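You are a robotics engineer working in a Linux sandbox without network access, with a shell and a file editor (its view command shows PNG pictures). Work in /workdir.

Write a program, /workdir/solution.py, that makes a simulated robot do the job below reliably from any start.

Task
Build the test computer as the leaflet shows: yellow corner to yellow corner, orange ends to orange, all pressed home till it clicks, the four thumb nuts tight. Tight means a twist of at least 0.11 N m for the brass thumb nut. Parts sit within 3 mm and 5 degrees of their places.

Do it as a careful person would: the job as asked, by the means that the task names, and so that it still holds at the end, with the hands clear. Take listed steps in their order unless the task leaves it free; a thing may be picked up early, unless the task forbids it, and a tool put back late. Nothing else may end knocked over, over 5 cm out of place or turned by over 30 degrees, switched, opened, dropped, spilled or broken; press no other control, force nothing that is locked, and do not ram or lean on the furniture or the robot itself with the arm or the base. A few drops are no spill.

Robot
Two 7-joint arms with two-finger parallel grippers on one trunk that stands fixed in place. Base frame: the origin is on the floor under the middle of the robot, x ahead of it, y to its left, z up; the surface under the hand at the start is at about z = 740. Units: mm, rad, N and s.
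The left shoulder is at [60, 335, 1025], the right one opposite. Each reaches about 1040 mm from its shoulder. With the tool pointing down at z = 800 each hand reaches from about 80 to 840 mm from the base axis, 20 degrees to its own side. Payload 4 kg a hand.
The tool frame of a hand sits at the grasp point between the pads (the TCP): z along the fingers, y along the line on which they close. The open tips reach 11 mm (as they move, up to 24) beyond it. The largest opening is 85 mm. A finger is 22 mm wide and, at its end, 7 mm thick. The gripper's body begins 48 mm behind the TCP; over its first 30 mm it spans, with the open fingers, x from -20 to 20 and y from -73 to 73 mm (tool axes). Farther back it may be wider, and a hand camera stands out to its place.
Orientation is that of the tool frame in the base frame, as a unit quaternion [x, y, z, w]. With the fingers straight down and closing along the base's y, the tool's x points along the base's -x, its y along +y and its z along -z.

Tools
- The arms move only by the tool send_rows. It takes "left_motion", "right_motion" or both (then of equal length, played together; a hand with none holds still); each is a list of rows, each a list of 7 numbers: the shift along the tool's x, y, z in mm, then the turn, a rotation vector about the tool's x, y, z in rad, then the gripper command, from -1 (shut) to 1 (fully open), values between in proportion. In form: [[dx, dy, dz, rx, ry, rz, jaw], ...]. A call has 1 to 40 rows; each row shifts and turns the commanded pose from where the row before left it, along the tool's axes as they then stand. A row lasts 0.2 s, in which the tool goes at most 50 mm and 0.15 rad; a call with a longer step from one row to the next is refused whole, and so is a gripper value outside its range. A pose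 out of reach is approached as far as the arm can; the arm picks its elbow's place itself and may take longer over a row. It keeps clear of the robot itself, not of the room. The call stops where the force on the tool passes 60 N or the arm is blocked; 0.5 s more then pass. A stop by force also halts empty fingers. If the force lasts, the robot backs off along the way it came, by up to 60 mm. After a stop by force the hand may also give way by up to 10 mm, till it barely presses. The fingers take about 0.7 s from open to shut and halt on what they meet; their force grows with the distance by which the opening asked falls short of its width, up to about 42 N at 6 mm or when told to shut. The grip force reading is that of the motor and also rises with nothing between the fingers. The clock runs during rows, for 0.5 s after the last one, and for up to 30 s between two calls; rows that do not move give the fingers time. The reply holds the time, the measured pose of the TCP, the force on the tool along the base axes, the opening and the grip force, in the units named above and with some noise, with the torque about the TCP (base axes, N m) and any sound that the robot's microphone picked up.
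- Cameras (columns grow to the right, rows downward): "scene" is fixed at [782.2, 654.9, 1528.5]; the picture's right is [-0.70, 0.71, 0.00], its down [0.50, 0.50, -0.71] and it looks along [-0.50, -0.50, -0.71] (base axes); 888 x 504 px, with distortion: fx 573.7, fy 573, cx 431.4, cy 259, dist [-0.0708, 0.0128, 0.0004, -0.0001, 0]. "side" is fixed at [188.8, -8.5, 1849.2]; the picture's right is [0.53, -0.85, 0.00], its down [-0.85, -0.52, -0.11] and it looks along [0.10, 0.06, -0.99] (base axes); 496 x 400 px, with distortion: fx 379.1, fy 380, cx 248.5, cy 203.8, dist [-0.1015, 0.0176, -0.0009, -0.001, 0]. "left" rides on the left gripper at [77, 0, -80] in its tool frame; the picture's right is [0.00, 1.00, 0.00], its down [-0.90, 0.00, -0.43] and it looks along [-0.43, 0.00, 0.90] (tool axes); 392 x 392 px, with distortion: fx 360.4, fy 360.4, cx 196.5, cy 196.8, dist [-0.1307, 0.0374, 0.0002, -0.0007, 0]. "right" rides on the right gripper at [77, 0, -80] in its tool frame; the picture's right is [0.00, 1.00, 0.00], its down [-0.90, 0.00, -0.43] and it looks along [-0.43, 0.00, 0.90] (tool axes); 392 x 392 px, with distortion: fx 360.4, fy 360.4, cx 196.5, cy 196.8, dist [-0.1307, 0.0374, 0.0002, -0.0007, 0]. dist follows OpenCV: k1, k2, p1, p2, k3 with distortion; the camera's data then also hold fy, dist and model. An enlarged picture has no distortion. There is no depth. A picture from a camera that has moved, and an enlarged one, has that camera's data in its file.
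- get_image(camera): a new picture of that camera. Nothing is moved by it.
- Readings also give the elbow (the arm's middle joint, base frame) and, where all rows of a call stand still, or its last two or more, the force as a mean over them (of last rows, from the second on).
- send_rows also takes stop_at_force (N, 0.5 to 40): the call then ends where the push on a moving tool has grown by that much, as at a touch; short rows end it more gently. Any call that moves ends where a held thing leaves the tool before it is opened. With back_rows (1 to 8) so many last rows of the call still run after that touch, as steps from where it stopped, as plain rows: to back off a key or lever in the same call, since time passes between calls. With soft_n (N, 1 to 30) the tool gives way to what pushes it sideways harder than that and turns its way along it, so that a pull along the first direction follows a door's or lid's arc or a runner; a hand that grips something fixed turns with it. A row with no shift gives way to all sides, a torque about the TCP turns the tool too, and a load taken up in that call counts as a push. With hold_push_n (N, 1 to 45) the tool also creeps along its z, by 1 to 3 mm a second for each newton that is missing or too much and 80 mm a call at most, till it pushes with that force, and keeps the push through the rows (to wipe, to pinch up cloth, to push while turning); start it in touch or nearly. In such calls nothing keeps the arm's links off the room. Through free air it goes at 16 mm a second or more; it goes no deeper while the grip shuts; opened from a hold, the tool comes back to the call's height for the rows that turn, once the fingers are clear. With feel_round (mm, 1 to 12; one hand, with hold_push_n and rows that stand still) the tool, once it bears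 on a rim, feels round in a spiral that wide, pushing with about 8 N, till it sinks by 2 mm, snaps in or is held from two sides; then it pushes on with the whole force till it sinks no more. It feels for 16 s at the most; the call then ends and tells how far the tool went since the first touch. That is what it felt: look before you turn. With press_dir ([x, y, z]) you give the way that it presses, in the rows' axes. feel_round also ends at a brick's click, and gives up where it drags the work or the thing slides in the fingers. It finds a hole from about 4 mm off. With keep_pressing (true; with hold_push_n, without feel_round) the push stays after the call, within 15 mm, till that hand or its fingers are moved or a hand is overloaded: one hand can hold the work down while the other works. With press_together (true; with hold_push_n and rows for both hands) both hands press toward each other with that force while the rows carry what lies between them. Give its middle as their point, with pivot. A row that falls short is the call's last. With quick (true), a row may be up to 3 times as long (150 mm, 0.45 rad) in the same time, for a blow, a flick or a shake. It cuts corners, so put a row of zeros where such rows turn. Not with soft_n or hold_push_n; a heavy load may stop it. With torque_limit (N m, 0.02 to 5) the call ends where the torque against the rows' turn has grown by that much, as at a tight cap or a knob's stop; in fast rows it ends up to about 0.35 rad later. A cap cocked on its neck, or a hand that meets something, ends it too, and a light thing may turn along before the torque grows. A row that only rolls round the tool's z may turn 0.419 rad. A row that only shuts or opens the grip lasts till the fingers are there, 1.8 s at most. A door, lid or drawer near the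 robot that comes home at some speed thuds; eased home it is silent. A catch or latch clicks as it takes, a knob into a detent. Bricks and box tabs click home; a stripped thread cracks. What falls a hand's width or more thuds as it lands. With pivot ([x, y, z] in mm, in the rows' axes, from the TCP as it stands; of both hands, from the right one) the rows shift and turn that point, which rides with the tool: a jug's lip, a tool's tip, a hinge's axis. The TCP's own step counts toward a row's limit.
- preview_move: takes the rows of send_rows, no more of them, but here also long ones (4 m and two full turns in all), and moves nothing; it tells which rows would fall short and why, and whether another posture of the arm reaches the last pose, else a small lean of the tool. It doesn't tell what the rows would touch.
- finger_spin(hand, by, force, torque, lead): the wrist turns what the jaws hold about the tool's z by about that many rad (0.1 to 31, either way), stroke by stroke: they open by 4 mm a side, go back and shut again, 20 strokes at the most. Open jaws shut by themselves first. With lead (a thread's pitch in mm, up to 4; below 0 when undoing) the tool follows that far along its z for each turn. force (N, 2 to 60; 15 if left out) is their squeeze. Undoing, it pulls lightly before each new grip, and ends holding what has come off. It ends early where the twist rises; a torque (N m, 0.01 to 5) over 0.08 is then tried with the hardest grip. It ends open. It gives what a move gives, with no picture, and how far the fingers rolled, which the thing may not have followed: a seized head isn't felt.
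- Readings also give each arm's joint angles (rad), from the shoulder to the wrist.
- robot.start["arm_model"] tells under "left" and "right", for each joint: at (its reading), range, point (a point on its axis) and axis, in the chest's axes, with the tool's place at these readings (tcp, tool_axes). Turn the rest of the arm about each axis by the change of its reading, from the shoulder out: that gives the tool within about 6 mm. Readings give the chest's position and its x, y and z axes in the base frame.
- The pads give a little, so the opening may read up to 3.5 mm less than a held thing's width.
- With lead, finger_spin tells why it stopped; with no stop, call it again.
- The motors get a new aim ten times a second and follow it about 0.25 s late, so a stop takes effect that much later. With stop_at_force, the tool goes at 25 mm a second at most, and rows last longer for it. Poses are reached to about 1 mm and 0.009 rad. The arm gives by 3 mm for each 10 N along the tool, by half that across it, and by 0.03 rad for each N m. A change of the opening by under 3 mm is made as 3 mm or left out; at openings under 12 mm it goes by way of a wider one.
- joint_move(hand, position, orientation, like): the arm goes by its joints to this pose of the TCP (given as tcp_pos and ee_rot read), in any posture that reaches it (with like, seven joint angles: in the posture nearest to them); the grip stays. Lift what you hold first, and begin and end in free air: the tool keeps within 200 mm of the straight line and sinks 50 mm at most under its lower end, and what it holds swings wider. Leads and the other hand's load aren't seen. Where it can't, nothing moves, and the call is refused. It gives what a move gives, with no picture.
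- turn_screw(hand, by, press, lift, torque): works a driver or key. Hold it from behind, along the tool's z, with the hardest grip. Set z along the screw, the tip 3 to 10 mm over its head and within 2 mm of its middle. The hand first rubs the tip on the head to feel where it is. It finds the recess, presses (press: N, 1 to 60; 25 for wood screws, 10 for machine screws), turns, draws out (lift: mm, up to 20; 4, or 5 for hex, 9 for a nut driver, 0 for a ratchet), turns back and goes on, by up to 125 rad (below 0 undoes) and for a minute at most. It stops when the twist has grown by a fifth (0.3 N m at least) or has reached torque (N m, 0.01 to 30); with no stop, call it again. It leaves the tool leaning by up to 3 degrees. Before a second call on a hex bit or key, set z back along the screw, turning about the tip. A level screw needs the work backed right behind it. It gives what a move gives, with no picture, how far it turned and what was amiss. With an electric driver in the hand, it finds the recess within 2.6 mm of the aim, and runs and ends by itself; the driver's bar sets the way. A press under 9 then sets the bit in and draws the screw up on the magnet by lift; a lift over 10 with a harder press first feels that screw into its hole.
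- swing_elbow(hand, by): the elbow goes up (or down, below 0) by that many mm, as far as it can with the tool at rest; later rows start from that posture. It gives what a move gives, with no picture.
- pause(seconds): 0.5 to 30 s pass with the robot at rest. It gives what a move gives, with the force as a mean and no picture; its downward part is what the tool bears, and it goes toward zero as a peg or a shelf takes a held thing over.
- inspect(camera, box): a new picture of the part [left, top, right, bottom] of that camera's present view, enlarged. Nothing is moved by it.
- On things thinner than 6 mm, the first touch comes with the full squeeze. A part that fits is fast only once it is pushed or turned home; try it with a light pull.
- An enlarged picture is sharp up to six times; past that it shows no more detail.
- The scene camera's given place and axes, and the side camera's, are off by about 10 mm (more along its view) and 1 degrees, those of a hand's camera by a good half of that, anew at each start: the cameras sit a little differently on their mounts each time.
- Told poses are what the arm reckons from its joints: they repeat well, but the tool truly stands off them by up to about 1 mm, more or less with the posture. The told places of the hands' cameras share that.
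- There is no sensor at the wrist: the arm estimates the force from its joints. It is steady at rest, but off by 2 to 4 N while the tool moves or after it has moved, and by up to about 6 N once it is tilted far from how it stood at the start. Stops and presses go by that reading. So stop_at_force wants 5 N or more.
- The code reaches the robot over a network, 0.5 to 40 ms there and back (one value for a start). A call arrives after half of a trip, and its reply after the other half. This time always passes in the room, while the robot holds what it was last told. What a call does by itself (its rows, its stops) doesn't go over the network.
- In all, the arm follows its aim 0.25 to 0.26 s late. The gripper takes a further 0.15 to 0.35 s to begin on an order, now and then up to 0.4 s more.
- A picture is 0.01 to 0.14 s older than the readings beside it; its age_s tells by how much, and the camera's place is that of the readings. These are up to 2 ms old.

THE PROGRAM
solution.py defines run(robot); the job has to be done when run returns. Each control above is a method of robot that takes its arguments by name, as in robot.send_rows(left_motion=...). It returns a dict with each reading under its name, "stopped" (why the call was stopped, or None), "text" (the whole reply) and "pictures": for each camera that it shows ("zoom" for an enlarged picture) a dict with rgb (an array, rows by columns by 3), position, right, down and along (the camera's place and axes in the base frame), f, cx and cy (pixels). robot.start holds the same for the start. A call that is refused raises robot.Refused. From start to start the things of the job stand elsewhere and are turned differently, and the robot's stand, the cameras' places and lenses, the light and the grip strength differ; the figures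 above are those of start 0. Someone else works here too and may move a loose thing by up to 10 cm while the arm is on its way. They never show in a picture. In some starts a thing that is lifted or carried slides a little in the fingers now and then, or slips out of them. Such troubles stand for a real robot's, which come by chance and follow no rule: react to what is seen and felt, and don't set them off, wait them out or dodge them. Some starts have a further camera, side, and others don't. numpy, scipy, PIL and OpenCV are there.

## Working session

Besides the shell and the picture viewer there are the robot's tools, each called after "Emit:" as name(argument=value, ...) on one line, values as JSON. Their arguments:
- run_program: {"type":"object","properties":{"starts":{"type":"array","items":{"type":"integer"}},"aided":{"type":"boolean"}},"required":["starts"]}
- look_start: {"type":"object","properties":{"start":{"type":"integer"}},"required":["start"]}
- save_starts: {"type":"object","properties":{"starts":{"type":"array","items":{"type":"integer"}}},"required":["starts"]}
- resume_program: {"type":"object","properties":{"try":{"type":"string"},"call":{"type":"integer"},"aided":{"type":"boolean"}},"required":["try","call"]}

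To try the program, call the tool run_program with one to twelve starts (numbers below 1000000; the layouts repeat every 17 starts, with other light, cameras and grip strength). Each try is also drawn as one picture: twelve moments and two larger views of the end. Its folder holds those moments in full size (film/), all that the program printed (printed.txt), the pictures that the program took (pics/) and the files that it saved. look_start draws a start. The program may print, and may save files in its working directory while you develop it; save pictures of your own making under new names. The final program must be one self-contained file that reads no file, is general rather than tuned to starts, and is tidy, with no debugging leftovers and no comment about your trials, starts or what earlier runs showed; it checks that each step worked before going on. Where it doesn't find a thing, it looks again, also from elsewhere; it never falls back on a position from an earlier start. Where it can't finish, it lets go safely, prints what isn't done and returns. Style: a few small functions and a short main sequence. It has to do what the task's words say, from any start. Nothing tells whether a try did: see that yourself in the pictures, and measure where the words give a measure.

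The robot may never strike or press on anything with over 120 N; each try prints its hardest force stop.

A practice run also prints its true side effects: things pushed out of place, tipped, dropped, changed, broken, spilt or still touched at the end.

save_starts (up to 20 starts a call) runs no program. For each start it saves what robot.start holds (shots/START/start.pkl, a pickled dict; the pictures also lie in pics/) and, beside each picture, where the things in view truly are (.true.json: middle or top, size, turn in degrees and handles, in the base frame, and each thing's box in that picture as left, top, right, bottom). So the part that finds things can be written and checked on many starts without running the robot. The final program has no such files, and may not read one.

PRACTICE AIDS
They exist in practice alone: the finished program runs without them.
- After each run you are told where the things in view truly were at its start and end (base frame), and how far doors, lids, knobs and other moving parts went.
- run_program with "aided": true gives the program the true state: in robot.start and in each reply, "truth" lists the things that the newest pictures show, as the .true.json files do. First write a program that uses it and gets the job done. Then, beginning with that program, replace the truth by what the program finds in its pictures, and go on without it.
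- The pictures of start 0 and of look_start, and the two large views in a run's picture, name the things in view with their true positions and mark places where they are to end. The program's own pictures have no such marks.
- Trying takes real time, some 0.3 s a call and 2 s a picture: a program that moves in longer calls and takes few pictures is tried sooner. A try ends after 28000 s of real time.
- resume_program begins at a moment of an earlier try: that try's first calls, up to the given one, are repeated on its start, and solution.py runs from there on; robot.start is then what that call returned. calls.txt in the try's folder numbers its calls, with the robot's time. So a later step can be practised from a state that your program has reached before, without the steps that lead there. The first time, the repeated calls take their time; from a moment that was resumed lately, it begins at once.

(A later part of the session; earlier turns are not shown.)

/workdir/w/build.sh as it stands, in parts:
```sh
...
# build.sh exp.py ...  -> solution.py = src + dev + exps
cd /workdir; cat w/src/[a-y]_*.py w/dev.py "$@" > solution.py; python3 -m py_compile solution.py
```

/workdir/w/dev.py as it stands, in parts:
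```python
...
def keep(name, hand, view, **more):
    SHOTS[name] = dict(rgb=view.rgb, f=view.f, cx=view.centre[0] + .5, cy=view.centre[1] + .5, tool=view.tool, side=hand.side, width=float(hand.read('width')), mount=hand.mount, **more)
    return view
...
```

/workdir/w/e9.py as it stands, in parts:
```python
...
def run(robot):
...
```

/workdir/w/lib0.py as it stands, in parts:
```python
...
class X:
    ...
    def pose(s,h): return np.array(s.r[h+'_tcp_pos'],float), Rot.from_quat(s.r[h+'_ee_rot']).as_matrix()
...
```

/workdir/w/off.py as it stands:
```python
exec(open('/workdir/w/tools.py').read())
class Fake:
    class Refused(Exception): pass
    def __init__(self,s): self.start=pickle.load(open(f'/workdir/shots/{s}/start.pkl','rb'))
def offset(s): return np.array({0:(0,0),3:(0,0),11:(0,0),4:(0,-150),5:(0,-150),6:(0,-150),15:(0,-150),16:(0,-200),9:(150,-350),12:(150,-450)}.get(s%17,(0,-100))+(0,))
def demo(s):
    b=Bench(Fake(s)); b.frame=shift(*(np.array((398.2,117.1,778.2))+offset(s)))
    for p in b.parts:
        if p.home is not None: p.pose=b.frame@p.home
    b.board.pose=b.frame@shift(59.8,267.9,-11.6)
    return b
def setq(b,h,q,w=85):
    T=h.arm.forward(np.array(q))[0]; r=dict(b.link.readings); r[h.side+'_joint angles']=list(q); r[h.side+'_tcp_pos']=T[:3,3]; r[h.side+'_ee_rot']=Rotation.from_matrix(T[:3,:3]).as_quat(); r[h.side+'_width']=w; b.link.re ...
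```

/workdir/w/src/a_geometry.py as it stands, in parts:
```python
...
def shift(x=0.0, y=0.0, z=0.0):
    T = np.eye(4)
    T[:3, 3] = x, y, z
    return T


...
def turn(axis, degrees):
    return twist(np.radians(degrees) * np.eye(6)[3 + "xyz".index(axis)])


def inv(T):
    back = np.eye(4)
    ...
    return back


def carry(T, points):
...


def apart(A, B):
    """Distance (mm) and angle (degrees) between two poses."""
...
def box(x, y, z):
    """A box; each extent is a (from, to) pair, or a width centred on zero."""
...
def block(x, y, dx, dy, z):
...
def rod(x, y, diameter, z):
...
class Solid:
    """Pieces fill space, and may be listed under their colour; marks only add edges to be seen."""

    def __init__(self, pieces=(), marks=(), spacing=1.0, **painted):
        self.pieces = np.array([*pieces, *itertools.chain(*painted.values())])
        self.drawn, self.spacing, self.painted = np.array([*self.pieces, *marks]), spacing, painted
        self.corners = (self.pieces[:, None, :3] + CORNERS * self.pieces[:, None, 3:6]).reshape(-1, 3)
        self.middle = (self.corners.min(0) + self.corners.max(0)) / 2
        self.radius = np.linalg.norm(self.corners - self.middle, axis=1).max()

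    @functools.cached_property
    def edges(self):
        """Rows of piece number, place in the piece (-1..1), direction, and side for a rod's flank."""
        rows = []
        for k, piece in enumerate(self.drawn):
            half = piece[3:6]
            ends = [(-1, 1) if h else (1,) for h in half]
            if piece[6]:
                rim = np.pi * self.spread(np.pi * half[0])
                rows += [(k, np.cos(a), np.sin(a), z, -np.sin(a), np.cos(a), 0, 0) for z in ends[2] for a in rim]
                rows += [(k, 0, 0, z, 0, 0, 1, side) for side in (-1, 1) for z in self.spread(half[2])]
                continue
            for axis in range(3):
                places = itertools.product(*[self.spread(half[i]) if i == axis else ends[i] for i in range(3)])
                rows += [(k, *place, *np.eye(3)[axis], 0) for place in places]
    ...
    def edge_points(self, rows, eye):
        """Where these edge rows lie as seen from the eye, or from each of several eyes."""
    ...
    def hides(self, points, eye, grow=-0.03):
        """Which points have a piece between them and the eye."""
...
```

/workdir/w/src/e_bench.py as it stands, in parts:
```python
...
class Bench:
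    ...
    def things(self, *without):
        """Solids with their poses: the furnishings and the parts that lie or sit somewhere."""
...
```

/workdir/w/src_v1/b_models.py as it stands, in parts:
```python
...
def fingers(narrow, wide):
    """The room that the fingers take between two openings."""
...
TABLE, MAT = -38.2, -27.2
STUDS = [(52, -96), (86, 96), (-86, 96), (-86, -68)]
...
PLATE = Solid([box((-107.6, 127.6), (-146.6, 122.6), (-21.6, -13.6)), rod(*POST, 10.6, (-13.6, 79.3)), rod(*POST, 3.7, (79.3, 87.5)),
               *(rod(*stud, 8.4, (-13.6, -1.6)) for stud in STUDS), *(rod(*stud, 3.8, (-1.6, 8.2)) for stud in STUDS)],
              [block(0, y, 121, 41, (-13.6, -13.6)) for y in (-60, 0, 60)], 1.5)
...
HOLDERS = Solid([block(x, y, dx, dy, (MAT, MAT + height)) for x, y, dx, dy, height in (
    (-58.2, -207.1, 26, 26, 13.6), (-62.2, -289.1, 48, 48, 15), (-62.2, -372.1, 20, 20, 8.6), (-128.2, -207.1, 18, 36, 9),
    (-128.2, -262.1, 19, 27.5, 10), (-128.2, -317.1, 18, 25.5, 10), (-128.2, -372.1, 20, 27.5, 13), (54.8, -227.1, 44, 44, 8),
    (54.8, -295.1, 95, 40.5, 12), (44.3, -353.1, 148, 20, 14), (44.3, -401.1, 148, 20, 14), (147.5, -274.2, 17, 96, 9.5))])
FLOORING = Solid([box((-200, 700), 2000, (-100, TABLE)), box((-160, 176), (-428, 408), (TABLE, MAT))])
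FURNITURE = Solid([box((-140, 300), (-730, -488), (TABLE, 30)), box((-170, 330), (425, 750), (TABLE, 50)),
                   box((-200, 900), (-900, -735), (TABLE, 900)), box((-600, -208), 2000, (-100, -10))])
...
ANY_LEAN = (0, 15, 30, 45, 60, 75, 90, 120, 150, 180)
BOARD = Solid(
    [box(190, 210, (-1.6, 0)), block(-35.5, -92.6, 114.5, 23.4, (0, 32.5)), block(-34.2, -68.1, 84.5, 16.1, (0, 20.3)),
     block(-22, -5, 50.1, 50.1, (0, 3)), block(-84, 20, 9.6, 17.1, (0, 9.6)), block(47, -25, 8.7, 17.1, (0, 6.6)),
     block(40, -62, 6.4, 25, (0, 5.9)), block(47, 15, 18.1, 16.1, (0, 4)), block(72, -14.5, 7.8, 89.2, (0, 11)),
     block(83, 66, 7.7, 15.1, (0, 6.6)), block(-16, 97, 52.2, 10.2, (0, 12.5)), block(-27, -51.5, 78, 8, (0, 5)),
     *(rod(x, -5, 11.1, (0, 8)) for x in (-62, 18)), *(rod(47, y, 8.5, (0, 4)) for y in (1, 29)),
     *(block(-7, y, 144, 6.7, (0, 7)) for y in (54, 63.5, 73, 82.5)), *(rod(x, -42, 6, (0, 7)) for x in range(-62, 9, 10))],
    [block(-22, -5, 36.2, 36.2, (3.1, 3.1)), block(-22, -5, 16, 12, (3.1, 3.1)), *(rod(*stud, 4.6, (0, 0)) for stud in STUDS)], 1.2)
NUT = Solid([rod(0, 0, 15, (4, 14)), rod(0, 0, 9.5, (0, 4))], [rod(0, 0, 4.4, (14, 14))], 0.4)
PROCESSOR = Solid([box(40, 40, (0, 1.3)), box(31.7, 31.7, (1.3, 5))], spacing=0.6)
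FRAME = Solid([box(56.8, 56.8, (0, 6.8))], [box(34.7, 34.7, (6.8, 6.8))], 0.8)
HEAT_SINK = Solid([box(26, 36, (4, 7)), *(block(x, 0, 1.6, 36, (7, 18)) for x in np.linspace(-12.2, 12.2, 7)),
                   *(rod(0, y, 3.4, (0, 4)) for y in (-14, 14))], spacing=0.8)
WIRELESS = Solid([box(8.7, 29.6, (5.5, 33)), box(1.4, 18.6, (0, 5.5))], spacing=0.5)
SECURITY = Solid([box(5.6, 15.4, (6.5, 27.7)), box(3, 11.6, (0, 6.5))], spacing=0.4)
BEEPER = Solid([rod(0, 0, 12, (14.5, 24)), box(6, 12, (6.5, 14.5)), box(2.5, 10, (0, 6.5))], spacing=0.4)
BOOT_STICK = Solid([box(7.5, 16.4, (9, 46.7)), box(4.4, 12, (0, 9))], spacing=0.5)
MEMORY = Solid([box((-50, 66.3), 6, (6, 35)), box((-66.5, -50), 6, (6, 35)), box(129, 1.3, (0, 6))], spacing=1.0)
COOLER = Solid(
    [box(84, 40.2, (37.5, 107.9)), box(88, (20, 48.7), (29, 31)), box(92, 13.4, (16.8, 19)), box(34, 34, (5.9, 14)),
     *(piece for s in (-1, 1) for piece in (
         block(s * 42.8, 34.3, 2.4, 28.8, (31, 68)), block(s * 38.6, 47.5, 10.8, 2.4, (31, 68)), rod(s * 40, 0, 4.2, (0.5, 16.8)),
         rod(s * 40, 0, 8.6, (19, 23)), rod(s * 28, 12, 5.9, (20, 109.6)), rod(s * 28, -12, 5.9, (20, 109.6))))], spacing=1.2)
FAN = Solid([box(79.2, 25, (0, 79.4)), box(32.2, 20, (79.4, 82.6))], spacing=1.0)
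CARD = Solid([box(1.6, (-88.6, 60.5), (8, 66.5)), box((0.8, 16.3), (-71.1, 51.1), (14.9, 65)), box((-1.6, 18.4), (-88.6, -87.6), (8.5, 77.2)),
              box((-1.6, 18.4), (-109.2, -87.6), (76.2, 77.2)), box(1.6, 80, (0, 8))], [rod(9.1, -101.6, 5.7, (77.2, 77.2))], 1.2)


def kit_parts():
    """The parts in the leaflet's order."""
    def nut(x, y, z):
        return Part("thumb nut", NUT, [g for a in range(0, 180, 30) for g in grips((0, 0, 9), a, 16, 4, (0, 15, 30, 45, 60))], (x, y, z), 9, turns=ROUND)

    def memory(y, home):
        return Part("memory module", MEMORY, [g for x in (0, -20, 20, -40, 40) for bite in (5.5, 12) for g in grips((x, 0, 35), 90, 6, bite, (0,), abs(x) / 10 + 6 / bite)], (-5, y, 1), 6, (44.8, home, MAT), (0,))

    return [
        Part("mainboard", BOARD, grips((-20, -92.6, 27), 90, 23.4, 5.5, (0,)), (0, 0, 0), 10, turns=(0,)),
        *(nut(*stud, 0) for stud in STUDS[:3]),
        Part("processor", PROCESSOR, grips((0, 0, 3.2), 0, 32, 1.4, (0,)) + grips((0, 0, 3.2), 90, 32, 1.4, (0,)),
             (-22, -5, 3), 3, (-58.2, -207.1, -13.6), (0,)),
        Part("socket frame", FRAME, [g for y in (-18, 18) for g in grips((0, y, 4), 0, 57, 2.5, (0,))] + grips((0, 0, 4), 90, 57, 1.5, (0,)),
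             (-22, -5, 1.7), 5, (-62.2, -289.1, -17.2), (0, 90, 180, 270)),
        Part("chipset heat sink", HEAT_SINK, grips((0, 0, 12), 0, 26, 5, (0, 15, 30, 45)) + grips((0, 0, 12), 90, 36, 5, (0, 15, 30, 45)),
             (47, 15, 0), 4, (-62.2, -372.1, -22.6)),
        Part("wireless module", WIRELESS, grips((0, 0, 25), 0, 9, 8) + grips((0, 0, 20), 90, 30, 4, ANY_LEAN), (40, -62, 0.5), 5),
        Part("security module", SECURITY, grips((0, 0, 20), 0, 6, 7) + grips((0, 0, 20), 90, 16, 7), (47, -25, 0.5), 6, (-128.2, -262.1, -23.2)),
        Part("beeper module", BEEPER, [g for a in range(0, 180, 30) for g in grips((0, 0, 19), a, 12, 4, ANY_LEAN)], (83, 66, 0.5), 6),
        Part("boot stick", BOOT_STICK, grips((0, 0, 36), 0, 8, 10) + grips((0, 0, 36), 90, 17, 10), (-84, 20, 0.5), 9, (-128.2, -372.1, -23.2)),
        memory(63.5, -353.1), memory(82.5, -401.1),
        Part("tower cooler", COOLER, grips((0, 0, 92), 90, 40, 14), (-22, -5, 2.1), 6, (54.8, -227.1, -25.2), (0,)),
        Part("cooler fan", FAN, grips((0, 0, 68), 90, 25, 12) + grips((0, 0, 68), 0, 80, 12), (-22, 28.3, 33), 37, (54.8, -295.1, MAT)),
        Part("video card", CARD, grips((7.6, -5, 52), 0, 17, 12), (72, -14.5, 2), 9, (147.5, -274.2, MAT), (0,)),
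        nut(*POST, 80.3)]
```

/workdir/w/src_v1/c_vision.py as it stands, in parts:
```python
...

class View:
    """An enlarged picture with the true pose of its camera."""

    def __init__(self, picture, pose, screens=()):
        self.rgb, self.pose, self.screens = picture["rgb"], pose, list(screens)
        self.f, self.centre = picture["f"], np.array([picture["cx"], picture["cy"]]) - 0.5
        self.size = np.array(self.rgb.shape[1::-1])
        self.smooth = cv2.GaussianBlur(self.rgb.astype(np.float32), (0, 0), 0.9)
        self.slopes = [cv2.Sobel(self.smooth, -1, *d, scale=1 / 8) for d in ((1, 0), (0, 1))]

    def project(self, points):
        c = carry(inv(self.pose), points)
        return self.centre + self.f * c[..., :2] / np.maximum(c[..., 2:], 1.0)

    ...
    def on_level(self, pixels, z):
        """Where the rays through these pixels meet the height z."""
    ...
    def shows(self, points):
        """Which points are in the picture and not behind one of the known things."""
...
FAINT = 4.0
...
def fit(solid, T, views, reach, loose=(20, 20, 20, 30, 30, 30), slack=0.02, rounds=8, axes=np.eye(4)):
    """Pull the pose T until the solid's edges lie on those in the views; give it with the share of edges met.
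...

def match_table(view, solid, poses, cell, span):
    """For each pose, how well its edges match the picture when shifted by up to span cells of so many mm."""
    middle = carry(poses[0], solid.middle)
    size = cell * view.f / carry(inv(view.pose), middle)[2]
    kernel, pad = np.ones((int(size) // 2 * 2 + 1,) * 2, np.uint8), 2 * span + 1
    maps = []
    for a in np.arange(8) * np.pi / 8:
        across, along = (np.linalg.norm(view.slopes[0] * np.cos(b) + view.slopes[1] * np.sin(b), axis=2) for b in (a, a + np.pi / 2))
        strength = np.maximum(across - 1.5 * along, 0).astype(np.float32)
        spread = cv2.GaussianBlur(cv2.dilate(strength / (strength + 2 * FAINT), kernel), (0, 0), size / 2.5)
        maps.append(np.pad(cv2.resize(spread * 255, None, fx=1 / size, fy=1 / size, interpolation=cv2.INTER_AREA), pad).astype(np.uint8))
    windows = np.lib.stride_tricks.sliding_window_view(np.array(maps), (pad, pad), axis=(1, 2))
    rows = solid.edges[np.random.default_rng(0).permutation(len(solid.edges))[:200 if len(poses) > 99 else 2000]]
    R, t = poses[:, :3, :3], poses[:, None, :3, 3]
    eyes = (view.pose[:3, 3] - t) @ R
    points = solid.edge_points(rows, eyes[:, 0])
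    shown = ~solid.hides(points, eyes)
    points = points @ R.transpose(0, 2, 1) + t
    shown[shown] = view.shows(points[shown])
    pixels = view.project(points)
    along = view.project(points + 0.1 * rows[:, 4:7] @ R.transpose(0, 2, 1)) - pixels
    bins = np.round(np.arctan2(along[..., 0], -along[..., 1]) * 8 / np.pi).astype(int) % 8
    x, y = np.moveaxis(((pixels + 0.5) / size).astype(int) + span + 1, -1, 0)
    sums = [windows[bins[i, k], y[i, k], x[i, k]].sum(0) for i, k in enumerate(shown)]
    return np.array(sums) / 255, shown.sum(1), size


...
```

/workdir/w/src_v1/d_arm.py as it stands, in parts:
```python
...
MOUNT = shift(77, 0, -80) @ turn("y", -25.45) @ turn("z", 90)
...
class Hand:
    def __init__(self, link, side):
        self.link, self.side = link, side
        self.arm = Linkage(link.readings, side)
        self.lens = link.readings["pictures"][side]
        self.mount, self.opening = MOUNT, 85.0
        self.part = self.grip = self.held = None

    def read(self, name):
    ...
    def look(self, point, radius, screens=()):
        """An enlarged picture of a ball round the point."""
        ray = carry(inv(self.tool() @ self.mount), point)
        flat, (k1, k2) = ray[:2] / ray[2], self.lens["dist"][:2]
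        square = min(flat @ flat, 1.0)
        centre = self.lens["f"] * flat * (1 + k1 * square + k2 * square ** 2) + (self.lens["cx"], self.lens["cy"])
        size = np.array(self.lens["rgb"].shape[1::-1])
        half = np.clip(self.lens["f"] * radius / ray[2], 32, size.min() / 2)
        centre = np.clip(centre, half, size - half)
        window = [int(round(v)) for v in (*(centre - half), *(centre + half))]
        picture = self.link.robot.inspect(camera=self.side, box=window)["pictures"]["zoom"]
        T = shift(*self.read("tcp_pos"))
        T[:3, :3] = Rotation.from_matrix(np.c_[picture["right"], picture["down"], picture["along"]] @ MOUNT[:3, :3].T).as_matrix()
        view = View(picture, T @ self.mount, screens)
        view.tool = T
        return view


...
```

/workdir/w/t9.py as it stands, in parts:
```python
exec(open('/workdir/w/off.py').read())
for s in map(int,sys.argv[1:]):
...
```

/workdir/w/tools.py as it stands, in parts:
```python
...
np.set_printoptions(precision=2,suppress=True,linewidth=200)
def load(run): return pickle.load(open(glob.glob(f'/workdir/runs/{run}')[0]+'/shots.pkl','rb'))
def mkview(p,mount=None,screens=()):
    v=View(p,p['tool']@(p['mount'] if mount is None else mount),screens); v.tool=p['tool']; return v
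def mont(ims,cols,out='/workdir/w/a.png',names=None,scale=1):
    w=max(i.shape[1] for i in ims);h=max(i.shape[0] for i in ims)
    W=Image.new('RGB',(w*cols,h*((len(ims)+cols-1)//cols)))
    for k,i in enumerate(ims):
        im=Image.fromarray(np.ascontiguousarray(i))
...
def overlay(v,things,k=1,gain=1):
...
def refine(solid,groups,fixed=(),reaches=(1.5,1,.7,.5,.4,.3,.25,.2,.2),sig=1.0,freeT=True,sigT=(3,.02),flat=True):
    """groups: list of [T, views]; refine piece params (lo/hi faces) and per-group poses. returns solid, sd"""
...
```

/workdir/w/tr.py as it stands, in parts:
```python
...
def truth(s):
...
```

```bash
cd /workdir
grep -h -E 'no free|Trace|calib' runs/022*/log.txt | cut -c1-110 | awk '{print $3,$4,$5,$6}' | sort | awk '{printf "%s %s %s; ", $1,$2,$3}'; python3 - <<'E'
exec(open('/workdir/w/tools.py').read())
ims=[];nm=[]
for s in (0,1,2,3,4,5,7,8,9,12,15,16):
    S=load(f'022_start{s}')
    for k in ('wireless_0','wireless_1','beeper_0','sink_0'):
        if k in S: ims.append(S[k]['rgb']); nm.append(f'{s} {k}')
mont(ims,8,names=nm,scale=0.5)
E
```

```text
beeper_2 no free; beeper_2 no free; calib left 0.17; calib left 0.21; calib left 0.46; calib left 0.48; calib left 0.49; calib left 0.5; calib left 0.52; calib left 0.52; calib left 0.53; calib left 0.53; calib left 0.53; calib left 0.54; calib right 0.27; calib right 0.51; calib right 0.51; calib right 0.53; calib right 0.54; calib right 0.54; calib right 0.55; calib right 0.55; calib right 0.56; calib right 0.56; calib right 0.56; calib right 0.57; nut2_2 no free; nut3_2 no free; nut5_2 no free; sink_2 no free; station_-110_-110 no free; station_-110_-330 no free; station_130_-110 no free; station_130_-330 no free; wireless_2 no free; 
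```

View /workdir/w/a.png

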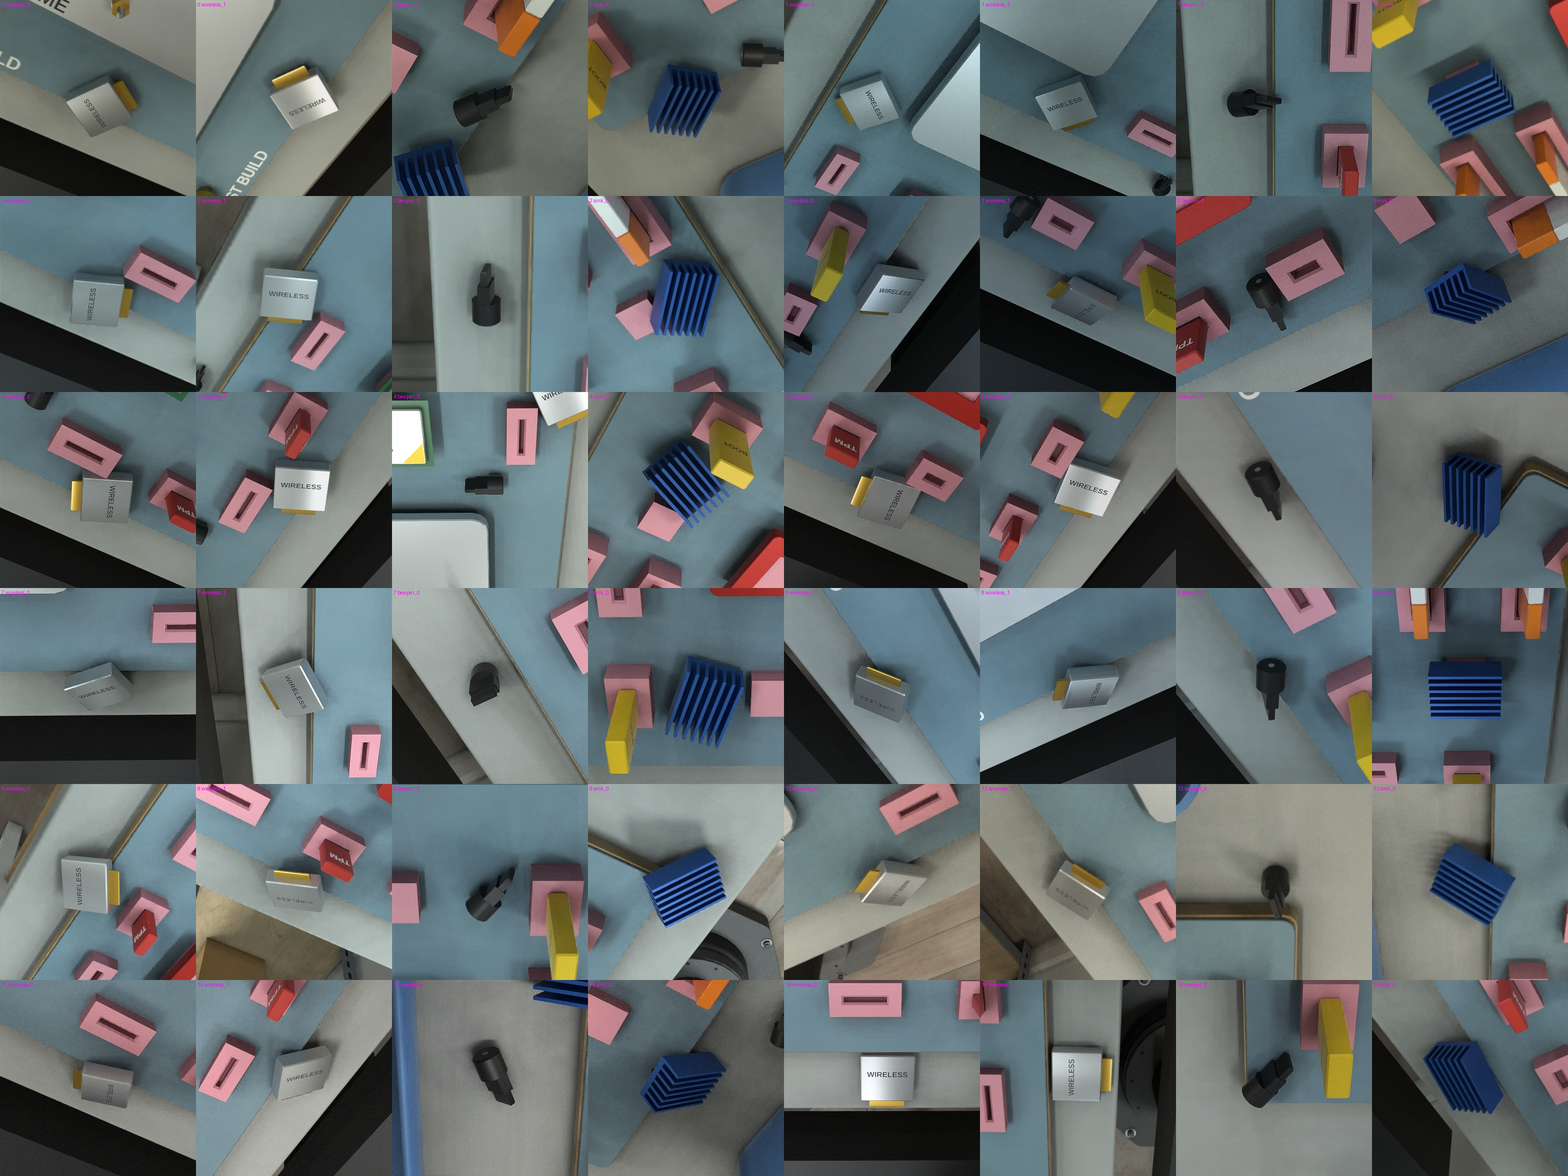

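```bash
cd /workdir; python3 - <<'E'
def sub(f,a,b,n=1):
    s=open(f).read(); assert a in s,(f,a); open(f,'w').write(s.replace(a,b,n))
g='w/src/a_geometry.py'
sub(g,'''    """Pieces fill space, and may be listed under their colour; marks only add edges to be seen."""''','''    """Pieces fill space and may be listed under their colour, where flat ones are only paint; marks only add edges."""''')
sub(g,'''np.array([*pieces, *itertools.chain(*painted.values())])''','''np.array([piece for piece in itertools.chain(pieces, *painted.values()) if piece[3:6].all()])''')
m='w/src/b_models.py'
s=open(m).read()
i=s.index('BOARD = Solid('); j=s.index('def kit_parts')
s=s[:i]+'''BOARD = Solid(
    [block(-35.5, -92.6, 114.5, 23.4, (0, 32.5)), block(-34.2, -68.1, 84.5, 16.1, (0, 20.3)),
     block(-22, -5, 50.1, 50.1, (0, 3)), block(-84, 20, 9.6, 17.1, (0, 9.6)), block(47, -25, 8.7, 17.1, (0, 6.6)),
     block(40, -62, 6.4, 25, (0, 5.9)), block(47, 15, 18.1, 16.1, (0, 4)), block(72, -14.5, 7.8, 89.2, (0, 11)),
     block(83, 66, 7.7, 15.1, (0, 6.6)), block(-16, 97, 52.2, 10.2, (0, 12.5)), block(-27, -51.5, 78, 8, (0, 5)),
     *(rod(x, -5, 11.1, (0, 8)) for x in (-62, 18)), *(rod(47, y, 8.5, (0, 4)) for y in (1, 29)),
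     *(block(-7, y, 144, 6.7, (0, 7)) for y in (54, 63.5, 73, 82.5)), *(rod(x, -42, 6, (0, 7)) for x in range(-62, 9, 10))],
    [block(-22, -5, 36.2, 36.2, (3.1, 3.1)), block(-22, -5, 16, 12, (3.1, 3.1)), *(rod(*stud, 4.6, (0, 0)) for stud in STUDS)], 1.2,
    green=[box(190, 210, (-1.6, 0))])
NUT = Solid([], [rod(0, 0, 4.4, (14, 14))], 0.4, gold=[rod(0, 0, 15, (4, 14)), rod(0, 0, 9.5, (0, 4))])
PROCESSOR = Solid([], [], 0.6, gold=[block(-12.5, 12.5, 5, 5, (5, 5))], green=[box(40, 40, (0, 1.3))], pale=[box(31.7, 31.7, (1.3, 5))])
FRAME = Solid([box(56.8, 56.8, (0, 6.8))], [box(34.7, 34.7, (6.8, 6.8))], 0.8,
              red=[piece for s in (-23, 23) for z in (0, 6.8) for piece in (block(s, 0, 10, 56, (z, z)), block(0, s, 56, 10, (z, z)))])
HEAT_SINK = Solid([rod(0, y, 3.4, (0, 4)) for y in (-14, 14)], [], 0.8,
                  blue=[box(26, 36, (4, 7)), *(block(x, 0, 1.6, 36, (7, 18)) for x in np.linspace(-12.2, 12.2, 7))])
WIRELESS = Solid([], [], 0.5, gold=[box(1.4, 18.6, (0, 5.5))], pale=[box(8.7, 29.6, (5.5, 33))])
SECURITY = Solid([box(3, 11.6, (0, 6.5))], [], 0.4, red=[box(5.6, 15.4, (6.5, 27.7))])
BEEPER = Solid([], [rod(0, 0, 2.4, (24, 24))], 0.4, black=[rod(0, 0, 12, (14.5, 24)), box(6, 12, (6.5, 14.5)), box(2.5, 10, (0, 6.5))])
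BOOT_STICK = Solid([], [], 0.5, gold=[box(7.5, 16.4, (9.4, 46.7))], pale=[box(4.4, 12, (0, 9.4))])
MEMORY = Solid([], [], 1.0, orange=[box((-66.5, -50), 6, (6, 35))], pale=[box((-50, 66.3), 6, (6, 35))], gold=[box(129, 1.3, (0, 6))])
COOLER = Solid(
    [box(84, 40.2, (37.5, 107.9)), box(92, 13.4, (15, 17)), *(rod(x, y, 5.9, (20, 109.6)) for x in (-28, 28) for y in (-12, 12)),
     *(piece for x in (-40, 40) for piece in (rod(x, 0, 4.2, (0.5, 15)), rod(x, 0, 8.6, (17, 23))))], [], 1.2,
    orange=[box(34, 34, (5.9, 14))],
    black=[box(88, (20, 48.7), (29, 32)), *(piece for s in (-1, 1) for piece in (block(s * 42.8, 34.3, 2.4, 28.8, (32, 68)), block(s * 38.6, 47.5, 10.8, 2.4, (32, 68))))])
FAN = Solid([box(79.6, 25, (0, 79.6))], [], 1.0, orange=[box(32.2, 20, (79.6, 81.4))])
CARD = Solid([box((-1.6, 18.4), (-88.6, -87.6), (1.5, 77.2)), box((-1.6, 18.4), (-109.2, -87.6), (76.2, 77.2))], [rod(9.1, -101.6, 5.7, (77.2, 77.2))], 1.2,
             gold=[box(1.6, 80, (0, 8))], blue=[box(1.6, (-88.6, 60.5), (8, 66.5))], black=[box((0.8, 16.3), (-71.1, 51.1), (14.9, 65))])


'''+s[j:]
s=s.replace('''FURNITURE = Solid(''','''KIT = Solid(PLATE.pieces[1:], PLATE.drawn[len(PLATE.pieces):], 4, pink=HOLDERS.pieces, teal=FLOORING.pieces[1:], pale=PLATE.pieces[:1])
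FURNITURE = Solid(''')
open(m,'w').write(s)

v='w/src/c_vision.py'
sub(v,'''class View:
    """An enlarged picture with the true pose of its camera."""

    def __init__(self, picture, pose, screens=()):
        self.rgb, self.pose, self.screens = picture["rgb"], pose, list(screens)
''','''# Ranges of hue, saturation and brightness against the picture as a whole.
COLOURS = {"red": ((-14, 9), (0.58, 1), (0.15, 9)), "orange": ((8, 32), (0.45, 1), (0.15, 9)), "gold": ((32, 64), (0.45, 1), (0.15, 9)),
           "green": ((100, 180), (0.25, 1), (0.1, 9)), "blue": ((208, 250), (0.5, 1), (0.05, 9)), "teal": ((170, 230), (0.13, 0.5), (0.35, 9)),
           "pink": ((-35, 14), (0.2, 0.6), (0.4, 9)), "black": ((-60, 300), (0, 0.5), (0, 0.45)), "pale": ((-60, 300), (0, 0.17), (0.4, 9))}


def cast(rgb):
    """A camera's colour cast, from the greyer half of a picture."""
    tints = (rgb / (rgb.mean(axis=2, keepdims=True) + 1e-3))[(rgb.min(axis=2) > 20) & (rgb.max(axis=2) < 250)]
    spread = np.ptp(tints, axis=1)
    return np.median(tints[spread <= np.median(spread)], axis=0)


class View:
    """An enlarged picture with the true pose of its camera."""

    def __init__(self, picture, pose, white, screens=()):
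        self.rgb, self.pose, self.screens = picture["rgb"] / white, pose, list(screens)
''')
sub(v,'''    def project(self, points):''','''    @functools.cache
    def mask(self, colour):
        hue, saturation, value = cv2.split(cv2.cvtColor(self.smooth, cv2.COLOR_RGB2HSV))
        channels = (hue + 60) % 360 - 60, saturation, value / np.percentile(value, 70)
        return np.all([(low <= c) & (c <= high) for c, (low, high) in zip(channels, COLOURS[colour])], axis=0).astype(np.float32)

    def project(self, points):''')
s=open(v).read()
i=s.index('def match_table')
s=s[:i]+'''def colouring(solid, T, views):
    """The share of the solid's painted faces that show their colour, for the colour that fares worst."""
    points, names = solid.patches
    counts = {name: np.ones(2) * 3 for name in solid.painted}
    for view in views:
        shown = view.shows(carry(T, points)) & ~solid.hides(points, carry(inv(T), view.pose[:3, 3]))
        x, y = view.project(carry(T, points[shown])).round().astype(int).T
        for name, count in counts.items():
            met = view.mask(name)[y, x][names[shown] == name]
            count += met.sum(), len(met)
    return min(met / seen for met, seen in counts.values())


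def evidence(view, colours, size):
    """Maps, at size pixels a cell, of what speaks for an edge in each of eight directions and for each colour."""
    kernel, maps = np.ones((int(size) // 2 * 2 + 1,) * 2, np.uint8), []
    for a in np.arange(8) * np.pi / 8:
        across, along = (np.linalg.norm(view.slopes[0] * np.cos(b) + view.slopes[1] * np.sin(b), axis=2) for b in (a, a + np.pi / 2))
        strength = np.maximum(across - 1.5 * along, 0).astype(np.float32)
        spread = cv2.GaussianBlur(cv2.dilate(strength / (strength + 2 * FAINT), kernel), (0, 0), size / 2.5)
        maps.append(spread - 0.6 * cv2.blur(spread, (int(5 * size),) * 2) - 0.1)
    for mask in map(view.mask, colours):
        reward = min(-np.log(mask.mean() + 1e-3) / 3, 1)
        maps.append(PAINT * (cv2.blur(mask, kernel.shape) * (reward + 0.5) - 0.5))
    return np.array([cv2.resize(100 * m, None, fx=1 / size, fy=1 / size, interpolation=cv2.INTER_AREA) for m in maps], np.int8)


PAINT = 0.7


def match_table(view, solid, poses, size, span):
    """For each pose, the evidence for it when it is shifted by up to span cells in the picture."""
    pad, few = 2 * span + 1, len(poses) > 99
    maps = np.pad(evidence(view, solid.painted, size), ((0, 0), (pad, pad), (pad, pad)))
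    windows = np.lib.stride_tricks.sliding_window_view(maps, (pad, pad), axis=(1, 2))
    rows = solid.edges[np.random.default_rng(0).permutation(len(solid.edges))[:240 if few else 2000]]
    patches = solid.patches[0][::4 if few else 1]
    paints = 8 + np.arange(len(solid.patches[0]))[::4 if few else 1] // 150
    table = []
    for batch in np.array_split(poses, len(poses) // 500 + 1):
        R, t = batch[:, :3, :3], batch[:, None, :3, 3]
        eyes = (view.pose[:3, 3] - t) @ R
        points = np.concatenate([solid.edge_points(rows, eyes[:, 0]), np.tile(patches, (len(batch), 1, 1))], axis=1)
        shown = ~solid.hides(points, eyes)
        points = points @ R.transpose(0, 2, 1) + t
        shown[shown] = view.shows(points[shown])
        pixels = view.project(points)
        along = view.project(points[:, :len(rows)] + 0.1 * rows[:, 4:7] @ R.transpose(0, 2, 1)) - pixels[:, :len(rows)]
        kinds = np.c_[np.round(np.arctan2(along[..., 0], -along[..., 1]) * 8 / np.pi).astype(int) % 8, np.tile(paints, (len(batch), 1))]
        x, y = np.moveaxis(((pixels + 0.5) / size).astype(int) + span + 1, -1, 0)
        table += [windows[kinds[i, k], y[i, k], x[i, k]].sum(0, np.float32) for i, k in enumerate(shown)]
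    return np.array(table) / (100 * len(rows))


def search(solid, poses, views, reach, cell, best=8):
    """The poses, shifted by up to reach (mm in x, y, z), that match the views best; with their scores."""
    poses = np.array(poses)
    moves = np.array(list(itertools.product(*[cell * np.arange(-(r // cell), r // cell + 1) for r in reach])))
    middle, scores = np.mean([carry(T, solid.middle) for T in poses], axis=0), 0
    for view in views:
        size = cell * view.f / carry(inv(view.pose), middle)[2]
        cells = np.round((view.project(middle + moves) - view.project(middle)) / size).astype(int)
        span = np.abs(cells).max()
        scores = scores + match_table(view, solid, poses, size, span)[:, cells[:, 1] + span, cells[:, 0] + span] / len(views)
    return [(shift(*moves[scores[i].argmax()]) @ poses[i], scores[i].max()) for i in np.argsort(-scores.max(1))[:best]]


@functools.cache
def attitudes(rolls):
    """Turns that point z everywhere, each rolled about z through so many degrees."""
    tilts = np.degrees(np.arccos(np.linspace(1, -1, 170)))
    return np.array([turn("z", 137.5 * k) @ turn("y", tilt) @ turn("z", roll) for k, tilt in enumerate(tilts) for roll in range(0, rolls, 15)])


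def recognise(part, views, point):
    """The pose, however it is turned, that suits the views best with the part's first colour near the point."""
    solid = part.solid
    cell, anchor = solid.radius / 9, solid.patches[0][:150].mean(0)
    poses = shift(*point) @ attitudes(360 // len(part.turns)) @ shift(*-anchor)
    guesses = []
    for T, _ in search(solid, poses, views, (5 + 4 * cell,) * 3, cell, 60):
        if len(guesses) < 10 and all(apart(T, other @ turn("z", degrees))[1] > 22 for other in guesses for degrees in part.turns):
            guesses.append(T)
    fits = [fit(solid, T, views, 1.5 * cell, slack=0.6, rounds=12) for T in guesses]
    T = max(fits, key=lambda found: found[1] * (0.3 + colouring(solid, found[0], views)))[0]
    T, score = fit(solid, T, views, cell / 2, slack=0.6, rounds=12)
    return T, score, colouring(solid, T, views)
'''
open(v,'w').write(s)
d='w/src/d_arm.py'
sub(d,'self.mount, self.opening = MOUNT, 85.0','self.mount, self.white, self.opening = MOUNT, cast(self.lens["rgb"]), 85.0')
sub(d,'View(picture, T @ self.mount, screens)','View(picture, T @ self.mount, self.white, screens)')
sub('w/tools.py',"v=View(p,p['tool']@(p['mount'] if mount is None else mount),screens)","v=View(p,p['tool']@(p['mount'] if mount is None else mount),p.get('white',np.ones(3)),screens)")
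sub('w/tools.py',"def load(run): return pickle.load(open(glob.glob(f'/workdir/runs/{run}')[0]+'/shots.pkl','rb'))","""def load(run):
    S=pickle.load(open(glob.glob(f'/workdir/runs/{run}')[0]+'/shots.pkl','rb'))
    if 'start' in S:
        w={c:cast(S['start'][c]['rgb']) for c in ('left','right')}
        for p in S.values():
            if 'side' in p and 'tool' in p: p['white']=w[p['side']]
    return S""")
sub('w/dev.py',"dict(rgb=view.rgb,","dict(rgb=np.clip(view.rgb, 0, 255).astype(np.uint8),")
E
cat > w/t12.py <<'E'
exec(open('/workdir/w/off.py').read())
sys.path.insert(0,'/workdir/w')
from tr import truth
IDX=dict(nut=1,sink=6,wireless=7,beeper=9,cooler=13,fan=14,card=15)
pat=sys.argv[1]; starts=eval(sys.argv[2]) if len(sys.argv)>2 else (0,1,2,3,4,5,7,8,9,12,15,16)
ims=[];nm=[];out={}
for s in starts:
    S=load(f'022_start{s}'); b=demo(s)
    for p in b.parts[13:]: p.pose=None
    b.parts[6].pose=None
    for name in sorted({k[:-2] for k in S if re.match(pat,k)}):
        part=b.parts[IDX[name.rstrip('0123456789')]]
        ps=[S[k] for k in (name+'_0',name+'_1',name+'_2') if k in S]
        views=[]
        for p in ps:
            v=mkview(p); eye=v.pose[:3,3]; near=[]
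            for solid,T in b.things()+[(fingers(85,85),p['tool'])]:
                st,en=carry(inv(T),[eye,p['P']]); ln=np.linspace(st,en,12)[:,None]
                away=np.linalg.norm(np.maximum(np.abs(ln-solid.pieces[:,:3])-solid.pieces[:,3:6],0),axis=2)
                close=(away<np.linspace(10,part.solid.radius*1.5+10,12)[:,None]).any(0)
                if close.any() and solid not in (FLOORING,FURNITURE,HOLDERS,PLATE): near.append((Solid(solid.pieces[close]),T))
            v.screens=near; views.append(v)
        # cue point: blob nearest the aim point in the steepest view
        cue=next(iter(part.solid.painted)); P=ps[0]['P']; c=[]
        for v in views:
            n,lab,stt,cen=cv2.connectedComponentsWithStats(v.mask(cue).astype(np.uint8))
            for i in range(1,n):
                Q=v.on_level(cen[i],b.frame[2,3]+MAT+part.solid.radius/3); area=stt[i,4]*(np.linalg.norm(Q-v.pose[:3,3])/v.f)**2
                if area>20 and np.linalg.norm((Q-P)[:2])<part.solid.radius+6 and v.shows(Q[None])[0]: c.append((area,Q))
        Q=max(c,key=lambda x:x[0])[1] if c else P
        t0=time.time(); T,sc,col=recognise(part,views,Q)
        mid=carry(T,part.solid.middle); tt=min(truth(s),key=lambda t:np.linalg.norm(mid-t['centre']))
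        print(s,name,len(views),'sc %.2f col %.2f t %.1f'%(sc,col,time.time()-t0),'err',np.round(mid-tt['centre'],1),'tilt %.0f/%d'%(np.degrees(np.arccos(T[2,2])),tt['tilt']),tt['name'][:12],flush=True)
        out[s,name]=T
        ims+=[overlay(v,[(part.solid,T)],1,1.2) for v in views[:2]]; nm+=[f'{s} {name}']*2
pickle.dump(out,open('/workdir/w/rec_%s.pkl'%re.sub(r'\W','',pat),'wb'))
mont(ims,6,names=nm,scale=0.7)
E
python3 w/t12.py 'wireless|beeper'
```

```text
0 beeper 3 sc 0.38 col 0.85 t 2.1 err [-0.7 -0.5 -1.2] tilt 91/90 beeper modul
0 wireless 3 sc 0.56 col 0.78 t 1.6 err [ 0.1 -1.7 -0.4] tilt 91/90 wireless mod
1 beeper 3 sc 0.19 col 0.58 t 1.5 err [-3.9  3.4  0.4] tilt 156/124 beeper modul
1 wireless 3 sc 0.20 col 0.72 t 1.6 err [0.3 4.8 9.8] tilt 75/90 wireless mod
2 beeper 3 sc 0.40 col 0.83 t 1.7 err [-0.3 -0.1 -1.1] tilt 87/90 beeper modul
2 wireless 3 sc 0.61 col 0.92 t 2.5 err [0.3 0.2 0.4] tilt 91/90 wireless mod
3 beeper 3 sc 0.38 col 0.86 t 1.7 err [-0.5 -0.2 -0.5] tilt 89/90 beeper modul
3 wireless 3 sc 0.58 col 0.81 t 2.0 err [-1.   0.7 -0.5] tilt 89/90 wireless mod
4 beeper 3 sc 0.45 col 0.97 t 1.6 err [-47.9  39.2 -10.5] tilt 90/0 processor
4 wireless 3 sc 0.62 col 0.88 t 1.9 err [-0.3  0.4  0.5] tilt 89/90 wireless mod
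5 beeper 3 sc 0.37 col 0.87 t 1.8 err [ 0.9  0.1 -1. ] tilt 88/90 beeper modul
5 wireless 3 sc 0.58 col 0.72 t 1.7 err [-1.2  0.4  0.2] tilt 89/90 wireless mod
7 beeper 2 sc 0.42 col 0.88 t 1.4 err [-0.3  0.3 -1. ] tilt 179/180 beeper modul
7 wireless 3 sc 0.55 col 0.84 t 2.0 err [ 0.6  1.  -0.5] tilt 71/70 wireless mod
8 beeper 2 sc 0.42 col 0.75 t 1.1 err [0.3 0.  0.1] tilt 90/90 beeper modul
8 wireless 3 sc 0.57 col 0.84 t 1.9 err [-0.   0.4  0.5] tilt 107/107 wireless mod
9 beeper 3 sc 0.34 col 0.90 t 1.9 err [-0.8  0.  -1.3] tilt 91/90 beeper modul
9 wireless 3 sc 0.61 col 0.88 t 2.0 err [-0.5  0.6 -0.4] tilt 112/112 wireless mod
12 beeper 3 sc 0.34 col 0.87 t 1.6 err [ 0.4  0.3 -0.4] tilt 179/180 beeper modul
12 wireless 3 sc 0.53 col 0.87 t 1.6 err [ 0.5  0.7 -0.5] tilt 111/112 wireless mod
15 beeper 3 sc 0.36 col 0.89 t 1.7 err [-0.2  0.2 -1.2] tilt 88/90 beeper modul
15 wireless 3 sc 0.58 col 0.92 t 1.7 err [-0.2 -0.5  0.6] tilt 78/79 wireless mod
16 beeper 3 sc 0.37 col 0.95 t 1.8 err [ 0.2  0.3 -0.7] tilt 91/90 beeper modul
16 wireless 2 sc 0.60 col 0.75 t 1.1 err [-0.   0.2 -1.1] tilt 92/90 wireless mod
```

```bash
cd /workdir; grep calib runs/022*/log.txt | awk '$5<0.4' | cut -c1-140; sed -n '70,90p' w/tools.py; cat > w/t13.py <<'E'
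exec(open('/workdir/w/off.py').read())
R=pickle.load(open('/workdir/w/rec_wirelessbeeper.pkl','rb'))
for name,solid,fixed in (('wireless',WIRELESS,[(0,0,1),(1,0,1,2)]),('beeper',BEEPER,[(0,0,1,2),(1,0,1),(2,0,1),(3,0,1)])):
    groups=[]
    for (s,n),T in R.items():
        if n!=name or s==1: continue
        S=load(f'022_start{s}')
        for k in range(3):
            if f'{n}_{k}' in S:
                v=mkview(S[f'{n}_{k}']); T2,sc=fit(solid,T,[v],1.5,(1.5,1.5,.05,.5,.5,.5),axes=v.pose,rounds=12); groups.append([T2,[v]])
    s2=refine(solid,groups,fixed=fixed,sigT=(.3,.01))[0]
    print(name,len(groups)); P=s2.drawn; print(np.c_[2*P[:,3:5],P[:,2]-P[:,5],P[:,2]+P[:,5]])
    if name=='beeper':
        ims=[]
        for T,(v,) in groups[:24]:
            c=v.project(carry(T,solid.middle)).astype(int); im=overlay(v,[(s2,T)],2,2.0); c=np.clip(c*2,150,634); ims.append(im[c[1]-150:c[1]+150,c[0]-150:c[0]+150])
        mont(ims[::2],6,scale=.9)
E
python3 w/t13.py
```

```text
runs/022_start1/log.txt:[6 2] calib right 0.27 [-3.27  6.56 18.19  0.86  1.22 -0.13]
runs/022_start7/log.txt:[3 1] calib left 0.17 [ 11.14   8.26 -26.36  -0.03   0.46  -1.07]
runs/022_start9/log.txt:[3 1] calib left 0.21 [-0.08 11.25 25.02 -0.98  1.26 -0.06]
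            if isinstance(k,tuple): pr[k[0],list(k[1:])]=1e8
            else: pr[k]=1e8
        pr[:,3:][P0[:,3:6]==0]=1e8;pr[P0[:,6]>0,4]=1e8
        pt=np.tile(np.repeat(np.array(sigT)**-2.,3),len(groups))*(1 if freeT else 1e9)
        H+=np.diag(np.r_[pr.ravel(),pt]);dP=(P-P0)[:,:6];dP[P0[:,6]>0,4]=0;g[:6*n]-=(pr*dP).ravel()
        x=np.linalg.solve(H,g)
        P[:,:6]+=x[:6*n].reshape(n,6);P[:,3:6]=np.where(P0[:,3:6]==0,0,np.abs(P[:,3:6]));r=P[:,6]>0;P[r,4]=P[r,3]
        for gi,G in enumerate(groups): G[0]=G[0]@twist(x[6*n+6*gi:][:6])
    sd=np.sqrt(np.diag(np.linalg.inv(H)))[:6*n].reshape(n,6)
    return Solid(P[:npc],P[npc:],solid.spacing),sd
def show(s,sd=None,names=None):
    for k,p in enumerate(s.drawn):
        print('%2d %-8s %s c(%.2f, %.2f) size(%.2f, %.2f) z(%.2f, %.2f)'%(k,names[k] if names else '','rod' if p[6] else 'box',p[0],p[1],2*p[3],2*p[4],p[2]-p[5],p[2]+p[5]),'' if sd is None else 'sd %.2f'%sd[k,:5].max())
def stations(S,prefix,mount=None):
    ks=[k for k in S if re.match(prefix,k)];st=sorted({k.rsplit('_',1)[0] for k in ks})
    return {s:[mkview(S[k],mount) for k in ks if k.rsplit('_',1)[0]==s] for s in st}
DEG=np.array([1,1,1,57.2958,57.2958,57.2958])
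def survey(run,side='right'):
    S=load(run);M=pickle.load(open('/workdir/w/mm.pkl','rb'))[run,side,85]
    return S,M
def sv(run,name,side='right'):
wireless 32
[[ 0.54 20.23 -0.2   5.63]
 [ 8.13 29.64  5.51 32.99]]
beeper 31
[[11.69 11.69 14.56 23.94]
 [ 5.09 10.99  6.75 14.52]
 [ 2.57 10.07  0.61  6.8 ]
 [ 2.58  2.58 24.33 24.33]]
```

View /workdir/w/a.png

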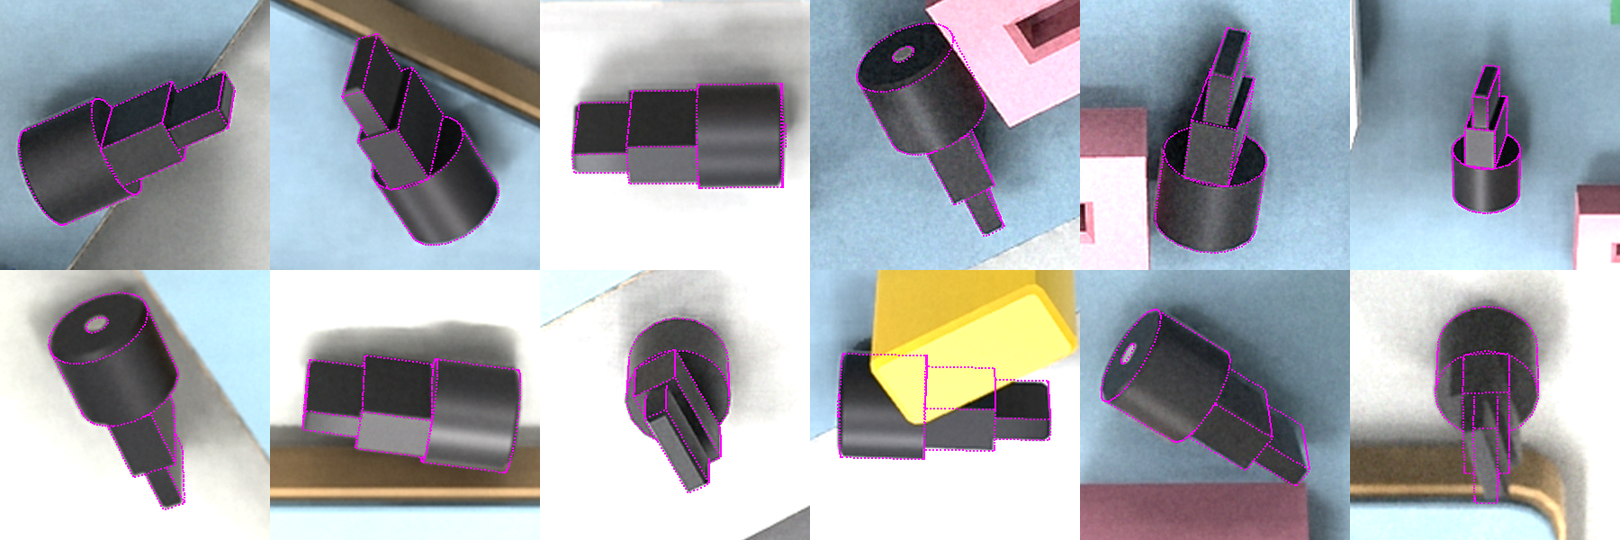

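```bash
cd /workdir; sed -i 's/^BEEPER = .*/BEEPER = Solid([], [rod(0, 0, 2.6, (23.7, 23.7))], 0.4, black=[rod(0, 0, 11.8, (14, 23.5)), box(5.1, 11, (6.1, 14)), box(2.5, 10, (0, 6.1))])/' w/src/b_models.py; cat > w/t13.py <<'E'
exec(open('/workdir/w/off.py').read())
R=pickle.load(open('/workdir/w/rec_wirelessbeeper.pkl','rb'))
solid=Solid([box(8.2,29.7,(5.5,33))],[],0.5); ims=[];nm=[]
for (s,n),T in R.items():
    if n!='wireless' or s==1: continue
    S=load(f'022_start{s}')
    for k in range(3):
        if f'{n}_{k}' in S:
            v=mkview(S[f'{n}_{k}']); T2,sc=fit(solid,T,[v],1.5,(1.5,1.5,.05,.5,.5,.5),axes=v.pose,rounds=12)
            e=carry(inv(T2),v.pose[:3,3])
            if e[2]<-60:
                c=v.project(carry(T2,(0,0,8))).astype(int); im=overlay(v,[(Solid([*solid.pieces,box(1.4,18.6,(0,5.5))],[],1),T2)],3,1.3); c=np.clip(c*3,200,976); ims.append(im[c[1]-200:c[1]+200,c[0]-200:c[0]+200]); nm.append(f'{s} {k}')
mont(ims[:8],4,names=nm)
E
python3 w/t13.py
```

```text
(no output)
```

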